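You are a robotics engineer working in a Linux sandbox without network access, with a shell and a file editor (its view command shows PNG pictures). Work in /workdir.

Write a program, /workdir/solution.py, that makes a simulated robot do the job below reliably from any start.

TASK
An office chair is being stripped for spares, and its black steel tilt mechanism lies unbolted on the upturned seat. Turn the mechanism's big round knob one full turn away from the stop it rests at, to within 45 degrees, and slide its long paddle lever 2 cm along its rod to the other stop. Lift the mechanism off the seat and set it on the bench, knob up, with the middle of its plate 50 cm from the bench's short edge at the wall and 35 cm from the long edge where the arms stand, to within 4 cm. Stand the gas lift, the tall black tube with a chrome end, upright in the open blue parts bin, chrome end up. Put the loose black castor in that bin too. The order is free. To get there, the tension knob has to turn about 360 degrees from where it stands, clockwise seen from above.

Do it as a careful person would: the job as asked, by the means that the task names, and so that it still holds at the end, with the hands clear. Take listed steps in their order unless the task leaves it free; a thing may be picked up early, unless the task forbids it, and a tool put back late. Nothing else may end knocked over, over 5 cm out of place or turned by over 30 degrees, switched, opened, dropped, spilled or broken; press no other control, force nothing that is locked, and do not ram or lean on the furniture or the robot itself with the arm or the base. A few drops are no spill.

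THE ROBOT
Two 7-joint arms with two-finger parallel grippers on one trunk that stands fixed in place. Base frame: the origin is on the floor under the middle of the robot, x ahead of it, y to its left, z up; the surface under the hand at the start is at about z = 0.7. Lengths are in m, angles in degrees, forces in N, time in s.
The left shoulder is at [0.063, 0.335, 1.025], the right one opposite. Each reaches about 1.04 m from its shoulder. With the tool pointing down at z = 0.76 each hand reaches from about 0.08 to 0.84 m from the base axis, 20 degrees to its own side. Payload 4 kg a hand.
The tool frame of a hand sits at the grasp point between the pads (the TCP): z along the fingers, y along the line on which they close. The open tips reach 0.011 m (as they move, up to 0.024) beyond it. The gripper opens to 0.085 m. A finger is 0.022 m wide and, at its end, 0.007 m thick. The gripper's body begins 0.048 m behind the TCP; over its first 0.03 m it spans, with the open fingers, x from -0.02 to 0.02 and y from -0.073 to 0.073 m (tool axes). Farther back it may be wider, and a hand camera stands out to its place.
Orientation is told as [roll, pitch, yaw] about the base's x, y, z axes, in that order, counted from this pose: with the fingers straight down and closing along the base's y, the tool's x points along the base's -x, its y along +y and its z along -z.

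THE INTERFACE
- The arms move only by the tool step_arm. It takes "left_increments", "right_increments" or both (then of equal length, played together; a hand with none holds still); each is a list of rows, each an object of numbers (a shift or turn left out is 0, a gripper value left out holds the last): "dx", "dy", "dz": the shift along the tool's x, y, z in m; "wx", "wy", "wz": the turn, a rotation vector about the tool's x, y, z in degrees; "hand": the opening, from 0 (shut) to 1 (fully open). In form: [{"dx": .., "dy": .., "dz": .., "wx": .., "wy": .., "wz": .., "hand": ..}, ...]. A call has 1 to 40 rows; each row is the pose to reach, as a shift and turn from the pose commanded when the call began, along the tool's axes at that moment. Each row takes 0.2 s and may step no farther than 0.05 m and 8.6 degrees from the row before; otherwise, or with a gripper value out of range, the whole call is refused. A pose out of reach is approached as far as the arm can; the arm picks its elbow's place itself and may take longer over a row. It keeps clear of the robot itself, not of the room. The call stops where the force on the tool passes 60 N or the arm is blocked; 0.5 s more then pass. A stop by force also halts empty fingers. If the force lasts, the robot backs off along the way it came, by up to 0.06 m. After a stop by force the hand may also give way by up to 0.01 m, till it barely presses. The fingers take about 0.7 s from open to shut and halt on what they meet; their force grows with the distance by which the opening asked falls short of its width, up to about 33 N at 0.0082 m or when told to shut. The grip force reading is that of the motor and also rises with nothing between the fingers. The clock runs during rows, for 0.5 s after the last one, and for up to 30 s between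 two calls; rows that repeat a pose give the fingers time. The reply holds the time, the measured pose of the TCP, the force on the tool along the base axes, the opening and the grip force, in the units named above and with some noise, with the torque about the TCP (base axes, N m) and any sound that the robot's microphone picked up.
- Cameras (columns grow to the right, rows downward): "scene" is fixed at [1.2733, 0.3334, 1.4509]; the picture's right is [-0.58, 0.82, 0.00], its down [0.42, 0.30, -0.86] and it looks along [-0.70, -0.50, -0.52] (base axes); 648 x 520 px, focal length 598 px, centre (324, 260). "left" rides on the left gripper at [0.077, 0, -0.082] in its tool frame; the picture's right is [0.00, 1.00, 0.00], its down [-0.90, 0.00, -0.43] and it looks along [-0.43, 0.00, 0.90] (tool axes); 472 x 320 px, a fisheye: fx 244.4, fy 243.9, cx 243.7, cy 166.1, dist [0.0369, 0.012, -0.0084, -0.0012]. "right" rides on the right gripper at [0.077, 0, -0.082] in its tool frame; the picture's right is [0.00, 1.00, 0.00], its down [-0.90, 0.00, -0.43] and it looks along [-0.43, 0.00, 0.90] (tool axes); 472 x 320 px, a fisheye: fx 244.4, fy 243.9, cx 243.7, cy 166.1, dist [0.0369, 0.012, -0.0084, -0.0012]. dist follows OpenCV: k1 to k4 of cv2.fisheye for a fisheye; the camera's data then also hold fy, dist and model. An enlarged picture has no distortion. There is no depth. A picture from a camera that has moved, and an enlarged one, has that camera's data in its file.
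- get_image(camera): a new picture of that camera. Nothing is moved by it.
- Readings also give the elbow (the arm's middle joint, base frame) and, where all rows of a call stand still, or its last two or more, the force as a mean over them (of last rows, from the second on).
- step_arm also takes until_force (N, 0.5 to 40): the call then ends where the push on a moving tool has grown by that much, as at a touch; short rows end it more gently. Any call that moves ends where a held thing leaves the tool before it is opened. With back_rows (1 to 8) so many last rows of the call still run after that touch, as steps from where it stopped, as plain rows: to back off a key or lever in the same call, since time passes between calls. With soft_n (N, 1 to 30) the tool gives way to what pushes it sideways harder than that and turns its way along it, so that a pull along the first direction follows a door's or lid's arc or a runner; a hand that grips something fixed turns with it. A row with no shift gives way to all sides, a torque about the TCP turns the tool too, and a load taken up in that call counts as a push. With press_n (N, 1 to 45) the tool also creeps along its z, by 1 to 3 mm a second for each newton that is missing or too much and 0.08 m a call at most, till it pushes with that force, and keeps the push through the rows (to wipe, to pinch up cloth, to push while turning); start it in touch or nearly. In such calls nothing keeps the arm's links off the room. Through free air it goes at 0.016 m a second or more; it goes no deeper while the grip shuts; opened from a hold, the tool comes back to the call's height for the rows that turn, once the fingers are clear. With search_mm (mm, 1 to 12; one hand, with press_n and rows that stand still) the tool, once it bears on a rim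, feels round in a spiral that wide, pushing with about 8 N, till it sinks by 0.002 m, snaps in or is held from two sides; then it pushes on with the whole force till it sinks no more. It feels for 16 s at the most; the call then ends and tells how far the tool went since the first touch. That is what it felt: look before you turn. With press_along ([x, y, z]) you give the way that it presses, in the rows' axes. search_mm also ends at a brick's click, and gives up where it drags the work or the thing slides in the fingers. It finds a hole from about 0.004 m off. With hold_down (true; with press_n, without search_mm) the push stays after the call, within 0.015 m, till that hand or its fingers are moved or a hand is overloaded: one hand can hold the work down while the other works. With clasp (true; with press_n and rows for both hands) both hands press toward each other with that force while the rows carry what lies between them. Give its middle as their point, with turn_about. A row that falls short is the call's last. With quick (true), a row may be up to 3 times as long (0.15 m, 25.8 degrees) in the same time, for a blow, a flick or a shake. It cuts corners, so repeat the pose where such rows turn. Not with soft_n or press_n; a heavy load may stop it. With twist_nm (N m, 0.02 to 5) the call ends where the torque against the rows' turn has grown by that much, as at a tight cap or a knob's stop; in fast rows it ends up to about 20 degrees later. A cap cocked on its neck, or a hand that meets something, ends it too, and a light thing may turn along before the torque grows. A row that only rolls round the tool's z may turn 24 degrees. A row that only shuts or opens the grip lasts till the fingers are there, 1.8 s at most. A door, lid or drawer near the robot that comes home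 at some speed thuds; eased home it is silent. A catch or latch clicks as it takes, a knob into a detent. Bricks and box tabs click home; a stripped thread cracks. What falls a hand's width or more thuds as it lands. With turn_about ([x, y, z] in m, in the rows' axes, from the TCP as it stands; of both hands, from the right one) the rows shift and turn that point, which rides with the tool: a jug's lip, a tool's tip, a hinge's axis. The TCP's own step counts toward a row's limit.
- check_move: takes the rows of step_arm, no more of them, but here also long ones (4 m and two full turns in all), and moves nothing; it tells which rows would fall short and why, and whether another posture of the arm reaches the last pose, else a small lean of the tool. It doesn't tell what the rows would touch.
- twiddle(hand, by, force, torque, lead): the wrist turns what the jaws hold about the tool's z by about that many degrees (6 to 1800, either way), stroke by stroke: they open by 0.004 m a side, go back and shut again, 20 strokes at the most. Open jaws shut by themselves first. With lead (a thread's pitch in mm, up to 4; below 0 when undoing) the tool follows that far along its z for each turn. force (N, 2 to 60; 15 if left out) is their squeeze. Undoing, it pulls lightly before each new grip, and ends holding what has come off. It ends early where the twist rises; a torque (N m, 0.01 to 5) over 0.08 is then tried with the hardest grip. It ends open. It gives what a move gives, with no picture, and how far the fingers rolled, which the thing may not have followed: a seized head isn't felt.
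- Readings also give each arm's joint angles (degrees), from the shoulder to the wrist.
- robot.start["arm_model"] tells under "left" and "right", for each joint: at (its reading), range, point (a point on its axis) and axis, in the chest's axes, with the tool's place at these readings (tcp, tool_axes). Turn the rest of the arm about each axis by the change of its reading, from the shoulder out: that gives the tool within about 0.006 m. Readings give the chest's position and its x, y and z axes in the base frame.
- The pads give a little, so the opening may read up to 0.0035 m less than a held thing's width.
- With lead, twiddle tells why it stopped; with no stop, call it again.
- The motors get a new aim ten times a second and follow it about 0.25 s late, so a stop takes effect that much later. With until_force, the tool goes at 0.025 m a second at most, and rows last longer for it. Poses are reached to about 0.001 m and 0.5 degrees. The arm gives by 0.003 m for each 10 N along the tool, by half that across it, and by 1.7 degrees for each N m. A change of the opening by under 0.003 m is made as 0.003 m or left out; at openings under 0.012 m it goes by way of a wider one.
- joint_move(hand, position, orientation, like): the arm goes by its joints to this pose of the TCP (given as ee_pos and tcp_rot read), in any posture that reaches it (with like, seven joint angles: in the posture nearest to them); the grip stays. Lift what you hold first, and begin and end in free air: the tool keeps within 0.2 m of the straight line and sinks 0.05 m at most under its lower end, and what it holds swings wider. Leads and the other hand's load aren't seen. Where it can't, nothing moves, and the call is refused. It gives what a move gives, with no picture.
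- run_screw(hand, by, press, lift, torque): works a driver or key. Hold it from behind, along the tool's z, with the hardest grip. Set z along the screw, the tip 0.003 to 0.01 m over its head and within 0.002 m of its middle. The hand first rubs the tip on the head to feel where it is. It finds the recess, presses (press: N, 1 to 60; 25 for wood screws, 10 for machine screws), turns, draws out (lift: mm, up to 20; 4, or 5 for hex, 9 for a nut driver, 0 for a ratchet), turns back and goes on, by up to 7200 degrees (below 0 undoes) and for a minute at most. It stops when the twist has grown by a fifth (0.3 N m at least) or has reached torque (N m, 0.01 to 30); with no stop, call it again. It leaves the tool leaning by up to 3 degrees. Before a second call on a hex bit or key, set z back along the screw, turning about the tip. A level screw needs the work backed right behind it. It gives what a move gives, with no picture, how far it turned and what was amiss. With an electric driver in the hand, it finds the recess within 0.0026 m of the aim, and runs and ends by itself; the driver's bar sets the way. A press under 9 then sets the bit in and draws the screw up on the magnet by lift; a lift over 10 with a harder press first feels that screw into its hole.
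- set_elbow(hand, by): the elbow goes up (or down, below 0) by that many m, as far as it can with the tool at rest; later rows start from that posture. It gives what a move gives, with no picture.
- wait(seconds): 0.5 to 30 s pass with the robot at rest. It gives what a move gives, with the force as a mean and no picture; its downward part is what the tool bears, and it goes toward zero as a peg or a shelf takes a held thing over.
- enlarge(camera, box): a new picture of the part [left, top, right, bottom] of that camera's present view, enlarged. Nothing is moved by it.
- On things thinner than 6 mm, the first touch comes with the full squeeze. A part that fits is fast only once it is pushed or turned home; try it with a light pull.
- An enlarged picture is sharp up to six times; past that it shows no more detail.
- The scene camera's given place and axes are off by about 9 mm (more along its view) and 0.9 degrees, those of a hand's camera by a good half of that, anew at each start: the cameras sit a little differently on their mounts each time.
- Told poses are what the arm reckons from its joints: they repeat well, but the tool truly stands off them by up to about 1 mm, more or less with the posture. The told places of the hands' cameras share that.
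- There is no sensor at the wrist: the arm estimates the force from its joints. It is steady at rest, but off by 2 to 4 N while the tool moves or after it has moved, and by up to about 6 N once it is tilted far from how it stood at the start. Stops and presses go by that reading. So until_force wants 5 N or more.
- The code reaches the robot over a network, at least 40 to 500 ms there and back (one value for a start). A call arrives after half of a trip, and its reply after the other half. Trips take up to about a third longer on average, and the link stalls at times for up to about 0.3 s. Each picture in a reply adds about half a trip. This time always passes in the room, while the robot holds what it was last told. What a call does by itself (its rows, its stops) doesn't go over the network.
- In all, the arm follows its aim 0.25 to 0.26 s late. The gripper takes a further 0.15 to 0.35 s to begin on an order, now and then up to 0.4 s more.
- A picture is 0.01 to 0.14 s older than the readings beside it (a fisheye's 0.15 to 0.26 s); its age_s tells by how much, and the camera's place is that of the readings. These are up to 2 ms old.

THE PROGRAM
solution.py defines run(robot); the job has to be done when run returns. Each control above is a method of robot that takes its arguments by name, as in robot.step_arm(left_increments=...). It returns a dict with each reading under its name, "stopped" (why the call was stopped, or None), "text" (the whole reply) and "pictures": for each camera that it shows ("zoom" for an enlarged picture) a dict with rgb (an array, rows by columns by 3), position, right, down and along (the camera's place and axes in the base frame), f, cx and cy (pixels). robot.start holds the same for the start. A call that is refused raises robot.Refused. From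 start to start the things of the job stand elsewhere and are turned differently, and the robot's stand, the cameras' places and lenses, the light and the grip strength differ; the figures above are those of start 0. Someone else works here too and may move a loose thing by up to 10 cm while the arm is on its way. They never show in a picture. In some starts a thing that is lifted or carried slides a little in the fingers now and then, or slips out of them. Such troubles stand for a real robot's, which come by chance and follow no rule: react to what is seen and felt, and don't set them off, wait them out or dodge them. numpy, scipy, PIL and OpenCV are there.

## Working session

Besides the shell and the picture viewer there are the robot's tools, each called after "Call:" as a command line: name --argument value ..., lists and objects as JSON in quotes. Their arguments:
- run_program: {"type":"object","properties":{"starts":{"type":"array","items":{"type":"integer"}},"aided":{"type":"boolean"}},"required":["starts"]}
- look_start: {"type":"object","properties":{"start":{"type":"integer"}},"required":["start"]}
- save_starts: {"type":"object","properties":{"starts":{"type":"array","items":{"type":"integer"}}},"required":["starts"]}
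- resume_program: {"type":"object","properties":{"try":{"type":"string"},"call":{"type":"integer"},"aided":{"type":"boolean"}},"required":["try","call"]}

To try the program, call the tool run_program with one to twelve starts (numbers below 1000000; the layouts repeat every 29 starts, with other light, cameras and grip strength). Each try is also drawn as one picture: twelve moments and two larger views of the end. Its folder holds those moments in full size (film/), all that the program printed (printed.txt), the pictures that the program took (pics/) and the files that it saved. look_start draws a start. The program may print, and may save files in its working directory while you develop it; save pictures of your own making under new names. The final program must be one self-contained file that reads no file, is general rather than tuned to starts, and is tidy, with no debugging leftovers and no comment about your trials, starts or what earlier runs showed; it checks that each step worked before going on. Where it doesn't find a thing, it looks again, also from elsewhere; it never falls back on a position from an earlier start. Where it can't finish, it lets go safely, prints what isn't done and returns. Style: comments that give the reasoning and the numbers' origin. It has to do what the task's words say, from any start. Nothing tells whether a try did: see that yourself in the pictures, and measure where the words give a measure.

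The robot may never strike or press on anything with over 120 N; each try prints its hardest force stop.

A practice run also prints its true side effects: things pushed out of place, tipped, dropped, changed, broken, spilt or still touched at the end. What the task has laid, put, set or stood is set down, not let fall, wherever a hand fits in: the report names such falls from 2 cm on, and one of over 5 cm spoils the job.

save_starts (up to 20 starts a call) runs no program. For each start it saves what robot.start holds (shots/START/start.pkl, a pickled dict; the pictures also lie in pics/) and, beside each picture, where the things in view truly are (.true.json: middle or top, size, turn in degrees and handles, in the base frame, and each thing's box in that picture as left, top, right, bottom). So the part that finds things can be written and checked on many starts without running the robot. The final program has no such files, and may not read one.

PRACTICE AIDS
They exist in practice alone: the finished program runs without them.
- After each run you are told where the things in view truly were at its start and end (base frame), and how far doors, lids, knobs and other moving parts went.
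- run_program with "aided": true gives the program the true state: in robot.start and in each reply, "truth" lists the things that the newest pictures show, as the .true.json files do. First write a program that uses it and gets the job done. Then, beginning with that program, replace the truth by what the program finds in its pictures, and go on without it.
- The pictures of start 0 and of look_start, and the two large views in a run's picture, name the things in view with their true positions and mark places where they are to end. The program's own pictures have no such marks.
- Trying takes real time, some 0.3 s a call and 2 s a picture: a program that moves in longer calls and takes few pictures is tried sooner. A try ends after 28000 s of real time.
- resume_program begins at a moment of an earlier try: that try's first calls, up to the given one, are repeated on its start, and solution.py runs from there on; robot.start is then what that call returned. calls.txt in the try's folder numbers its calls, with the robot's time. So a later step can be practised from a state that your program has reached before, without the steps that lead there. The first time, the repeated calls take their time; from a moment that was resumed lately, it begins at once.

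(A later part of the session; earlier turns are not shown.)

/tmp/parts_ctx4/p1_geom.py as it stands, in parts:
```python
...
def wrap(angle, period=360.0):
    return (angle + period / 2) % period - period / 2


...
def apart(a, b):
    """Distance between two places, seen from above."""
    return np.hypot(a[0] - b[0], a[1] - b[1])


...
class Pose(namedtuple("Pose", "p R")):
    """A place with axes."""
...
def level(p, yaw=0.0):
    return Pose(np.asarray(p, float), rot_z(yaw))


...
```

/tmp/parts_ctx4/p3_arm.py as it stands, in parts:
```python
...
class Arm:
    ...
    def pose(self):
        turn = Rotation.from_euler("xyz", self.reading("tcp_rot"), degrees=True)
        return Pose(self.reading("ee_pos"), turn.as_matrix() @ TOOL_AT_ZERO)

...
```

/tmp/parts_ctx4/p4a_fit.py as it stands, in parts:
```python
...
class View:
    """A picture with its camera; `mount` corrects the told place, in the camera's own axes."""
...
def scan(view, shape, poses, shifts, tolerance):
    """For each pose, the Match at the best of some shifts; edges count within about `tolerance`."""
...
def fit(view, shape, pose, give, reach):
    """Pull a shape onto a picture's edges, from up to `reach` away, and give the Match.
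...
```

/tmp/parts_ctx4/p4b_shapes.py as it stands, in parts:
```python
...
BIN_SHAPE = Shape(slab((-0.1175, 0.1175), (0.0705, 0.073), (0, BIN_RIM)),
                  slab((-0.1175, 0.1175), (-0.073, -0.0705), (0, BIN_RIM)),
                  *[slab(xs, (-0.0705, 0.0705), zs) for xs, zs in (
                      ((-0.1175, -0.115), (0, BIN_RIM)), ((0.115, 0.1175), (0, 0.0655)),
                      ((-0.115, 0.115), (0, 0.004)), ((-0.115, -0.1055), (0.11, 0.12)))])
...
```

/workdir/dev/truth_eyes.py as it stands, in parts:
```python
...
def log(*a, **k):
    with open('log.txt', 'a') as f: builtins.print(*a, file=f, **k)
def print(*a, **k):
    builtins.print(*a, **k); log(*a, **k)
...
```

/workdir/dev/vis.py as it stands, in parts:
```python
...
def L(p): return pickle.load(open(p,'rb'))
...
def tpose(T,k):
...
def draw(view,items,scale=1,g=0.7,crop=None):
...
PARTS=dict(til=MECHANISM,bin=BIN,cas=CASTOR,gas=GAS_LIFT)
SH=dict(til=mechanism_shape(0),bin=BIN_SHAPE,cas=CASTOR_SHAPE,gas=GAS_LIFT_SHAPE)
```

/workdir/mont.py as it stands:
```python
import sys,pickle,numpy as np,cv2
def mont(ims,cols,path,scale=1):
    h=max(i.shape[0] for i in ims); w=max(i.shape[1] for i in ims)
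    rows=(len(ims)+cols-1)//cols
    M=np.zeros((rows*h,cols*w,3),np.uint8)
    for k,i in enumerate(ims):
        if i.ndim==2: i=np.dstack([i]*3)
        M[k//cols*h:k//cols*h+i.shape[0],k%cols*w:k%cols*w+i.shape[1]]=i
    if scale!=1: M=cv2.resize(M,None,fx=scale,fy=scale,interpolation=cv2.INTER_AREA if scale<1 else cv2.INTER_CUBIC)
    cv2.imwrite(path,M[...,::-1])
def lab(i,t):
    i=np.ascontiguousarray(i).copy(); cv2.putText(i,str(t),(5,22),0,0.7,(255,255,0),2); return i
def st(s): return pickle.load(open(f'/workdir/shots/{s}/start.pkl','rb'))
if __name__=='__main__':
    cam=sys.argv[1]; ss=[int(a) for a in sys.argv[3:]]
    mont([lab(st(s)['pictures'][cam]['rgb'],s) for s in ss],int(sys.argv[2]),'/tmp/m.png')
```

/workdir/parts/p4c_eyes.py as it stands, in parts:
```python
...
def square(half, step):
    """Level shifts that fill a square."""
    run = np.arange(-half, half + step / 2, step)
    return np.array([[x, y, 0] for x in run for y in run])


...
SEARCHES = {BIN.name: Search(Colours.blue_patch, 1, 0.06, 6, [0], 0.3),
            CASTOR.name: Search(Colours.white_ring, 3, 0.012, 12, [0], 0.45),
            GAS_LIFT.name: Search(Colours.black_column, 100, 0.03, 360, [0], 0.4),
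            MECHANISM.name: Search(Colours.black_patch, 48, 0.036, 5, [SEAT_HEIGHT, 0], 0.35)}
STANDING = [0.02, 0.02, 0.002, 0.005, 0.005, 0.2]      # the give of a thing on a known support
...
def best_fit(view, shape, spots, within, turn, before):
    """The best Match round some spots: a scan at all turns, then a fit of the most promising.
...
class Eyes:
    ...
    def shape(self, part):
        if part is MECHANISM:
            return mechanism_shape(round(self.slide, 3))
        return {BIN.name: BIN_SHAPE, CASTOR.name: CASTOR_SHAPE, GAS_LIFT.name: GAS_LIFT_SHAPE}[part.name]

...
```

```bash
cd /workdir && grep -v -E "fit |FIND" runs/015_start51/log.txt | grep -B16 -A22 "^Trying" | cut -c1-160
```

```text
   60  141.3 joint r [0.7521, 0.043, 0.9411] [-41, 58, 162] F [3.3, -1.8, -14.6] T [0.62, 0.12, 0.57] w 0.0567 30.6 q [3, 57, -45, 94, -29, -37, 34] 
        truth {'mech': (0.777, 0.01, 0.89, -57.0, 20)}
   61  143.1 joint r [0.6634, 0.1888, 0.9412] [-40, 58, -171] F [2.4, 0.6, -16.1] T [0.25, 0.43, 0.22] w 0.0567 29.9 q [5, 63, -56, 89, -22, -21, 48] 
        truth {'mech': (0.701, 0.172, 0.89, -30.0, 20), 'knob': (2.1,)}
   62  145.2 joint r [0.5442, 0.313, 0.9392] [-41, 58, -146] F [2.7, 0.4, -15.7] T [0.47, 0.71, 0.57] w 0.0567 30.1 q [13, 68, -58, 79, -81, 1, 118] 
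        truth {'mech': (0.585, 0.316, 0.888, -1.0, 21), 'knob': (4.2,)}
   63  149.0 joint r [0.532, 0.3232, 0.9405] [-40, 58, -143] F [2.7, -1.4, -15.2] T [0.25, 0.72, 0.35] w 0.0567 30.0 q [14, 68, -58, 77, -25, 4, 63] 
        truth {'mech': (0.572, 0.327, 0.889, 2.0, 21)}
   64  152.4 joint r [0.5187, 0.3346, 0.9409] [-41, 58, -140] F [2.1, 0.6, -16.1] T [0.11, 0.41, 0.08] w 0.0567 30.1 q [13, 73, -66, 75, 35, 7, 10] 
        truth {'mech': (0.558, 0.341, 0.889, 5.0, 21)}
   65  153.8 joint r [0.5187, 0.3348, 0.9093] [-41, 58, -140] F [0.9, -0.8, -14.5] T [0.12, 0.51, -0.02] w 0.0567 29.7 q [14, 76, -65, 76, 37, 5, 11] 
        truth {'mech': (0.558, 0.341, 0.858, 5.0, 21)}
   66  155.9 joint r [0.5188, 0.3345, 0.9061] [-39, 59, -139] F [1.9, -0.4, -16.2] T [0.32, 0.59, 0.27] w 0.0567 30.0 q [13, 79, -70, 76, 66, 7, -14] 
        truth {'mech': (0.559, 0.34, 0.855, 5.0, 20)}
   67  157.0 joint r [0.5191, 0.3322, 0.903] [-37, 58, -137] F [2.6, -1.8, -13.9] T [0.01, 0.47, 0.21] w 0.0567 30.1 q [12, 78, -70, 76, 69, 8, -16] stopped (ri
        truth {'mech': (0.56, 0.337, 0.852, 4.0, 20)}
Trying to set the tilt mechanism at its place on the bench: the right arm stopped short: stopped (right hand): the arm was blocked (upper arm on something outsi
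   68  158.6 wait r [0.5187, 0.3323, 0.902] [-37, 59, -137] F [2.8, -1.0, -14.1] T [-0.1, 0.52, 0.3] w 0.0567 30.6 q [12, 78, -69, 76, 69, 8, -16] 
   69  162.0 joint r [0.5191, 0.3322, 0.9032] [-38, 58, -137] F [2.5, -0.3, -15.4] T [0.04, 0.64, 0.08] w 0.0567 30.1 q [14, 76, -65, 76, 47, 6, 2] 
   70  163.9 joint r [0.5122, 0.3335, 0.908] [-28, 61, -130] F [2.5, -0.1, -15.5] T [0.16, 0.73, 0.16] w 0.0567 29.9 q [17, 69, -55, 79, 45, -2, 0] 
        truth {'mech': (0.557, 0.337, 0.861, 4.0, 15)}
   71  166.7 joint r [0.505, 0.3348, 0.911] [-17, 64, -120] F [1.4, 1.1, -14.9] T [0.0, 0.59, 0.12] w 0.0567 29.6 q [19, 67, -52, 83, 16, -8, 31] 
        truth {'mech': (0.55, 0.338, 0.863, 3.0, 13), 'knob': (5.3,)}
   72  168.5 joint r [0.5284, 0.3287, 0.9504] [-40, 58, -140] F [0.0, -0.9, -14.9] T [-0.02, 0.29, -0.06] w 0.0567 29.6 q [12, 72, -67, 75, 40, 8, 6] 
        truth {'mech': (0.563, 0.334, 0.894, 5.0, 25)}
   73  169.8 joint r [0.5287, 0.329, 0.9671] [-40, 58, -140] F [0.1, -0.2, -14.6] T [-0.13, 0.26, -0.08] w 0.0567 29.7 q [12, 71, -68, 74, 37, 10, 8] 
        truth {'mech': (0.563, 0.335, 0.911, 5.0, 25)}
   74  170.9 joint r [0.5423, 0.318, 0.9668] [-41, 58, -143] F [2.9, -0.9, -14.8] T [0.06, 0.58, 0.38] w 0.0567 29.5 q [12, 69, -64, 76, 29, 7, 12] 
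        truth {'mech': (0.576, 0.323, 0.91, 3.0, 25)}
   75  172.2 joint r [0.5547, 0.3068, 0.9667] [-41, 58, -146] F [2.6, -1.3, -15.2] T [0.21, 0.47, 0.29] w 0.0567 29.5 q [11, 67, -61, 77, 23, 4, 15] 
        truth {'mech': (0.589, 0.31, 0.91, 0.0, 25)}
   76  175.1 joint r [0.5667, 0.2956, 0.9662] [-41, 58, -149] F [2.8, -1.9, -14.9] T [0.26, 0.46, 0.34] w 0.0567 30.0 q [11, 65, -58, 79, -8, 1, 43] 
        truth {'mech': (0.601, 0.297, 0.91, -2.0, 26)}
   77  178.4 joint r [0.5797, 0.284, 0.9665] [-41, 58, -151] F [3.2, -0.2, -15.9] T [0.15, 0.38, 0.27] w 0.0567 29.2 q [10, 65, -58, 80, -59, -1, 93] 
        truth {'mech': (0.614, 0.284, 0.91, -5.0, 26)}
   78  180.2 joint r [0.6035, 0.2603, 0.9665] [-41, 58, -157] F [1.2, -0.9, -15.8] T [0.29, 0.3, 0.13] w 0.0564 29.7 q [7, 65, -61, 82, -39, -7, 73] 
        truth {'mech': (0.638, 0.258, 0.91, -10.0, 26)}
   79  182.6 joint r [0.6689, 0.183, 0.9661] [-40, 58, -172] F [1.6, -2.4, -17.5] T [0.56, -0.02, 0.36] w 0.0564 29.3 q [4, 60, -54, 88, -23, -18, 46] 
        truth {'mech': (0.701, 0.172, 0.91, -25.0, 25), 'knob': (6.9,)}
```

View /workdir/runs/015_start51/film.png

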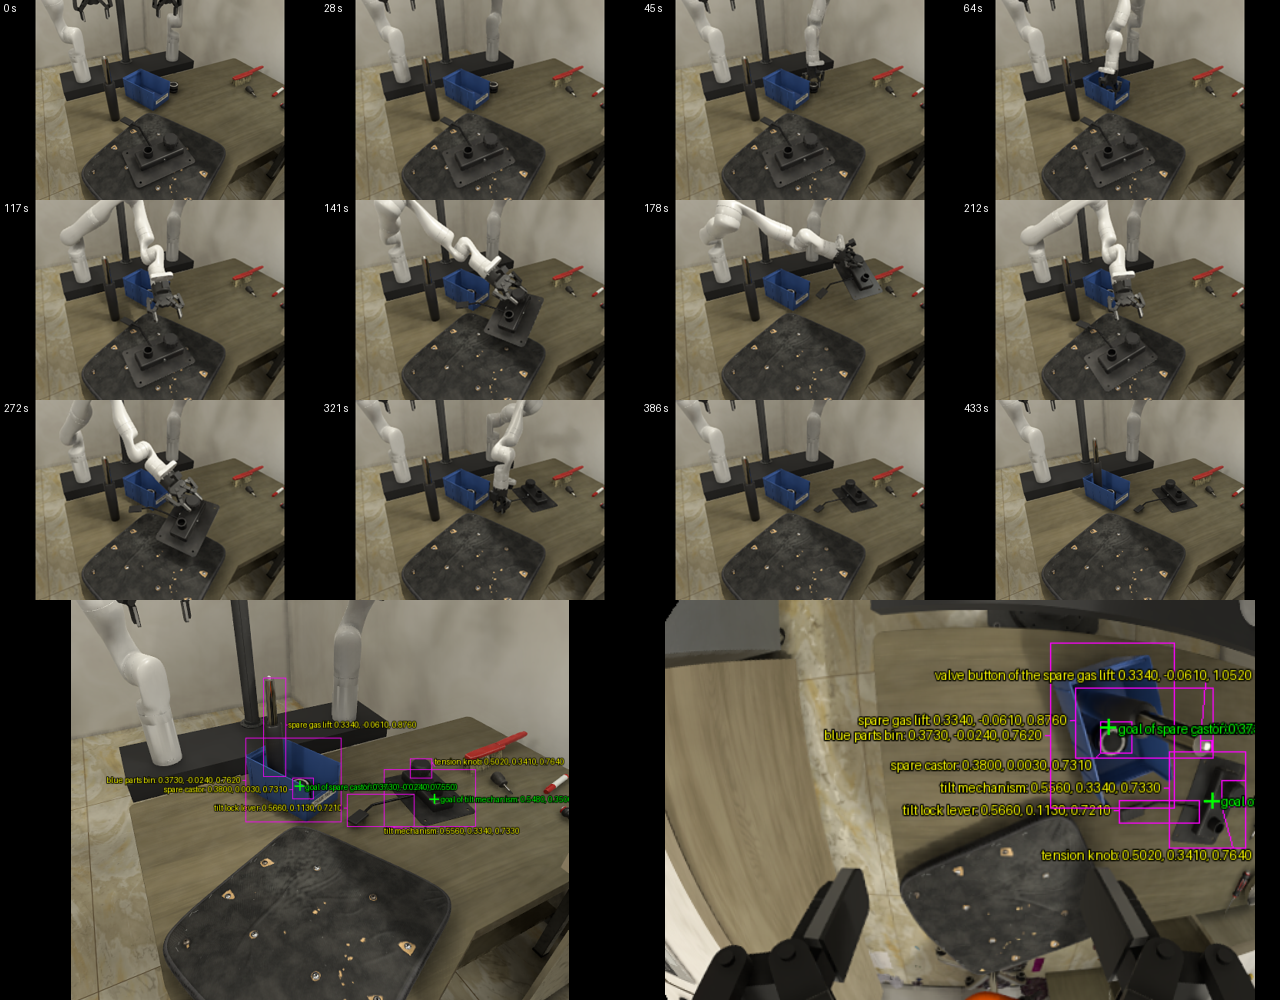

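```bash
cd /workdir && cat > dev/w.py <<'EOF'
"""Loading pictures kept by the watch build."""
from vis import *
def wl(f):
    p=L(f); v=View(p['pic'],Pose(*p['mount'])); v.clear=np.float32(p['clear']); v.T=p['truth']; v.where={k:Pose(*x) for k,x in p['where'].items()}; v.rd=p['readings']; v.slide=p['slide']; return v
def g(run,n): return glob.glob(f'/workdir/runs/{run}/p{n:03d}_*.pkl')[0]
EOF
cat > /tmp/a.py <<'EOF'
from w import *
ims=[]
for run,n,k in (('015_start41',3,'bin'),('015_start46',5,'cas'),('015_start43',22,'cas')):
    v=wl(g(run,n)); t=tpose(v.T,k); 
    a=fit(v,SH[k],t,STANDING,0.005); b=best_fit(v,SH[k],[t.p],0.012,SEARCHES[PARTS[k].name].turn,None)
    c=fit(v,SH[k],level(t.p,t.yaw+dict(bin=180,cas=157 if n==5 else -84)[k]),STANDING,0.005)
    print(k,v.rgb.shape,a.score,b.score,wrap(b.pose.yaw-t.yaw),c.score)
    s=480/v.rgb.shape[1]
    ims+=[draw(v,[],s),draw(v,[(SH[k],a.pose,(0,255,0))],s),draw(v,[(SH[k],c.pose,(255,0,0))],s)]
mont(ims,3,'/tmp/m.png')
EOF
./py /tmp/a.py; grep -E "fit (bin)" runs/015_start41/log.txt | head -12
```

```text
bin (472, 472, 3) 0.4263935892376531 0.5080046759245971 0.3608309116218038 0.34481441108213884
cas (472, 472, 3) 0.33274059543177265 0.8215280780513827 -0.6587648870990961 0.3537402259323655
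cas (472, 472, 3) 0.35406723666019957 0.6992503321401968 -48.20886789427567 0.3408015498067342
      fit bin p001_left n1 score 0.59 seen 1.00 e [ 7 -2  0] -0
      fit bin p002_right n1 score 0.45 seen 1.00 e [0 1 0] -180
      fit bin p003_leftZ n1 score 0.53 seen 1.00 e [7 1 0] 180
      fit bin p009_left n1 score 0.50 seen 0.94 e [ 7 -2  0] 179
      fit bin p010_leftZ n1 score 0.49 seen 0.95 e [7 1 0] -180
      fit bin p011_left n1 score 0.53 seen 1.00 e [ 6 -2  0] 180
      fit bin p012_right n1 score 0.44 seen 1.00 e [0 1 0] -180
      fit bin p013_rightZ n1 score 0.57 seen 1.00 e [2 3 0] 0
      fit bin p018_left n1 score 0.59 seen 1.00 e [ 6 -2  0] -0
      fit bin p019_right n1 score 0.50 seen 1.00 e [5 1 0] 1
      fit bin p020_rightZ n1 score 0.52 seen 1.00 e [ 3  4 -1] -0
      fit bin p025_left n1 score 0.60 seen 1.00 e [ 7 -2  0] -0
```

```bash
cd /workdir && cat > /tmp/b.py <<'EOF'
from w import *
import re
KEY={'bin':'bin','castor':'cas','gas lift':'gas','tilt mechanism':'til'}
def cases(pat,want):
    for d in sorted(glob.glob(pat)):
        prev={}; n=0
        for l in open(d+'/log.txt'):
            m=re.match(r'      fit (.*) (p\d+_\w+) n\d+ score (\S+) seen (\S+) e \[(.*)\] (\S+)',l)
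            if not m or KEY[m[1]]!=want: continue
            e=np.array([float(x) for x in m[5].split()])/1000
            if m[2].endswith('Z'):
                n+=1
                if n<=5: yield d,m[2],prev[m[2][5:-1]]
            else: prev[m[2][5:]]=e
def bf(view,shape,spots,within,turn,count,sep,reach):
    poses=[level(s,y) for s in spots for y in np.arange(0,360,turn)]; picked=[]
    for m in scan(view,shape,poses,square(within,min(0.006,within/4)),0.003):
        if len(picked)<count and all(apart(m.pose.p,o.p)>0.012 or abs(wrap(m.pose.yaw-o.yaw))>sep for o in picked): picked.append(m.pose)
    return sorted([fit(view,shape,p,STANDING,reach) for p in picked],key=merit)[::-1]
if __name__=='__main__':
  for k in ('bin','cas'):
    R={}
    for d,tag,e in cases('runs/01[45]*',k):
        v=wl(f'{d}/{tag}.pkl'); t=tpose(v.T,k)
        if k=='cas': v.blockers=[(BIN_SHAPE,v.where['bin'])]
        for cfg in ((4,8,0.005),(8,20,0.005),(12,20,0.005),(8,20,0.003)):
            ms=bf(v,SH[k],[t.p+e],0.012,SEARCHES[PARTS[k].name].turn,*cfg)
            good=[m.score for m in ms if abs(wrap(m.pose.yaw-t.yaw))<12]; bad=[m.score for m in ms if abs(wrap(m.pose.yaw-t.yaw))>=12]
            R.setdefault(cfg,[]).append((max(good,default=0),max(bad,default=0),d[-2:]+tag))
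    for cfg,r in R.items():
        dd=np.array([a-b for a,b,_ in r]); print(k,cfg,len(r),'wrong',[(n,round(a,2),round(b,2)) for a,b,n in r if a<b],'margin 10%',np.percentile(dd,10).round(2),'median',np.median(dd).round(2))
EOF
time ./py /tmp/b.py | sed 's/np.float64//g'
```

```text
bin (4, 8, 0.005) 70 wrong [('50p028_rightZ', (0.38), (0.42))] margin 10% 0.05 median 0.11
bin (8, 20, 0.005) 70 wrong [('50p028_rightZ', (0.38), (0.42))] margin 10% 0.05 median 0.11
bin (12, 20, 0.005) 70 wrong [('50p028_rightZ', (0.38), (0.42))] margin 10% 0.05 median 0.11
bin (8, 20, 0.003) 70 wrong [('40p010_leftZ', (0.29), (0.31)), ('46p022_leftZ', (0.34), (0.42)), ('46p029_leftZ', (0.37), (0.38)), ('50p013_rightZ', (0.43), (0.44)), ('50p021_rightZ', (0.42), (0.44))] margin 10% 0.04 median 0.1
cas (4, 8, 0.005) 70 wrong [('30p022_rightZ', 0, (0.64)), ('30p029_rightZ', 0, (0.65)), ('43p022_rightZ', 0, (0.7)), ('43p031_rightZ', 0, (0.69)), ('45p022_rightZ', 0, (0.7)), ('45p029_rightZ', 0, (0.69)), ('46p005_leftZ', 0, (0.67)), ('51p015_leftZ', 0, (0.68)), ('51p029_leftZ', 0, (0.69))] margin 10% -0.65 median 0.07
cas (8, 20, 0.005) 70 wrong [] margin 10% 0.03 median 0.06
cas (12, 20, 0.005) 70 wrong [] margin 10% 0.03 median 0.06
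cas (8, 20, 0.003) 70 wrong [('50p023_rightZ', (0.8), (0.82))] margin 10% 0.02 median 0.05
real	1m26.421s
user	1m25.550s
sys	0m0.230s
```

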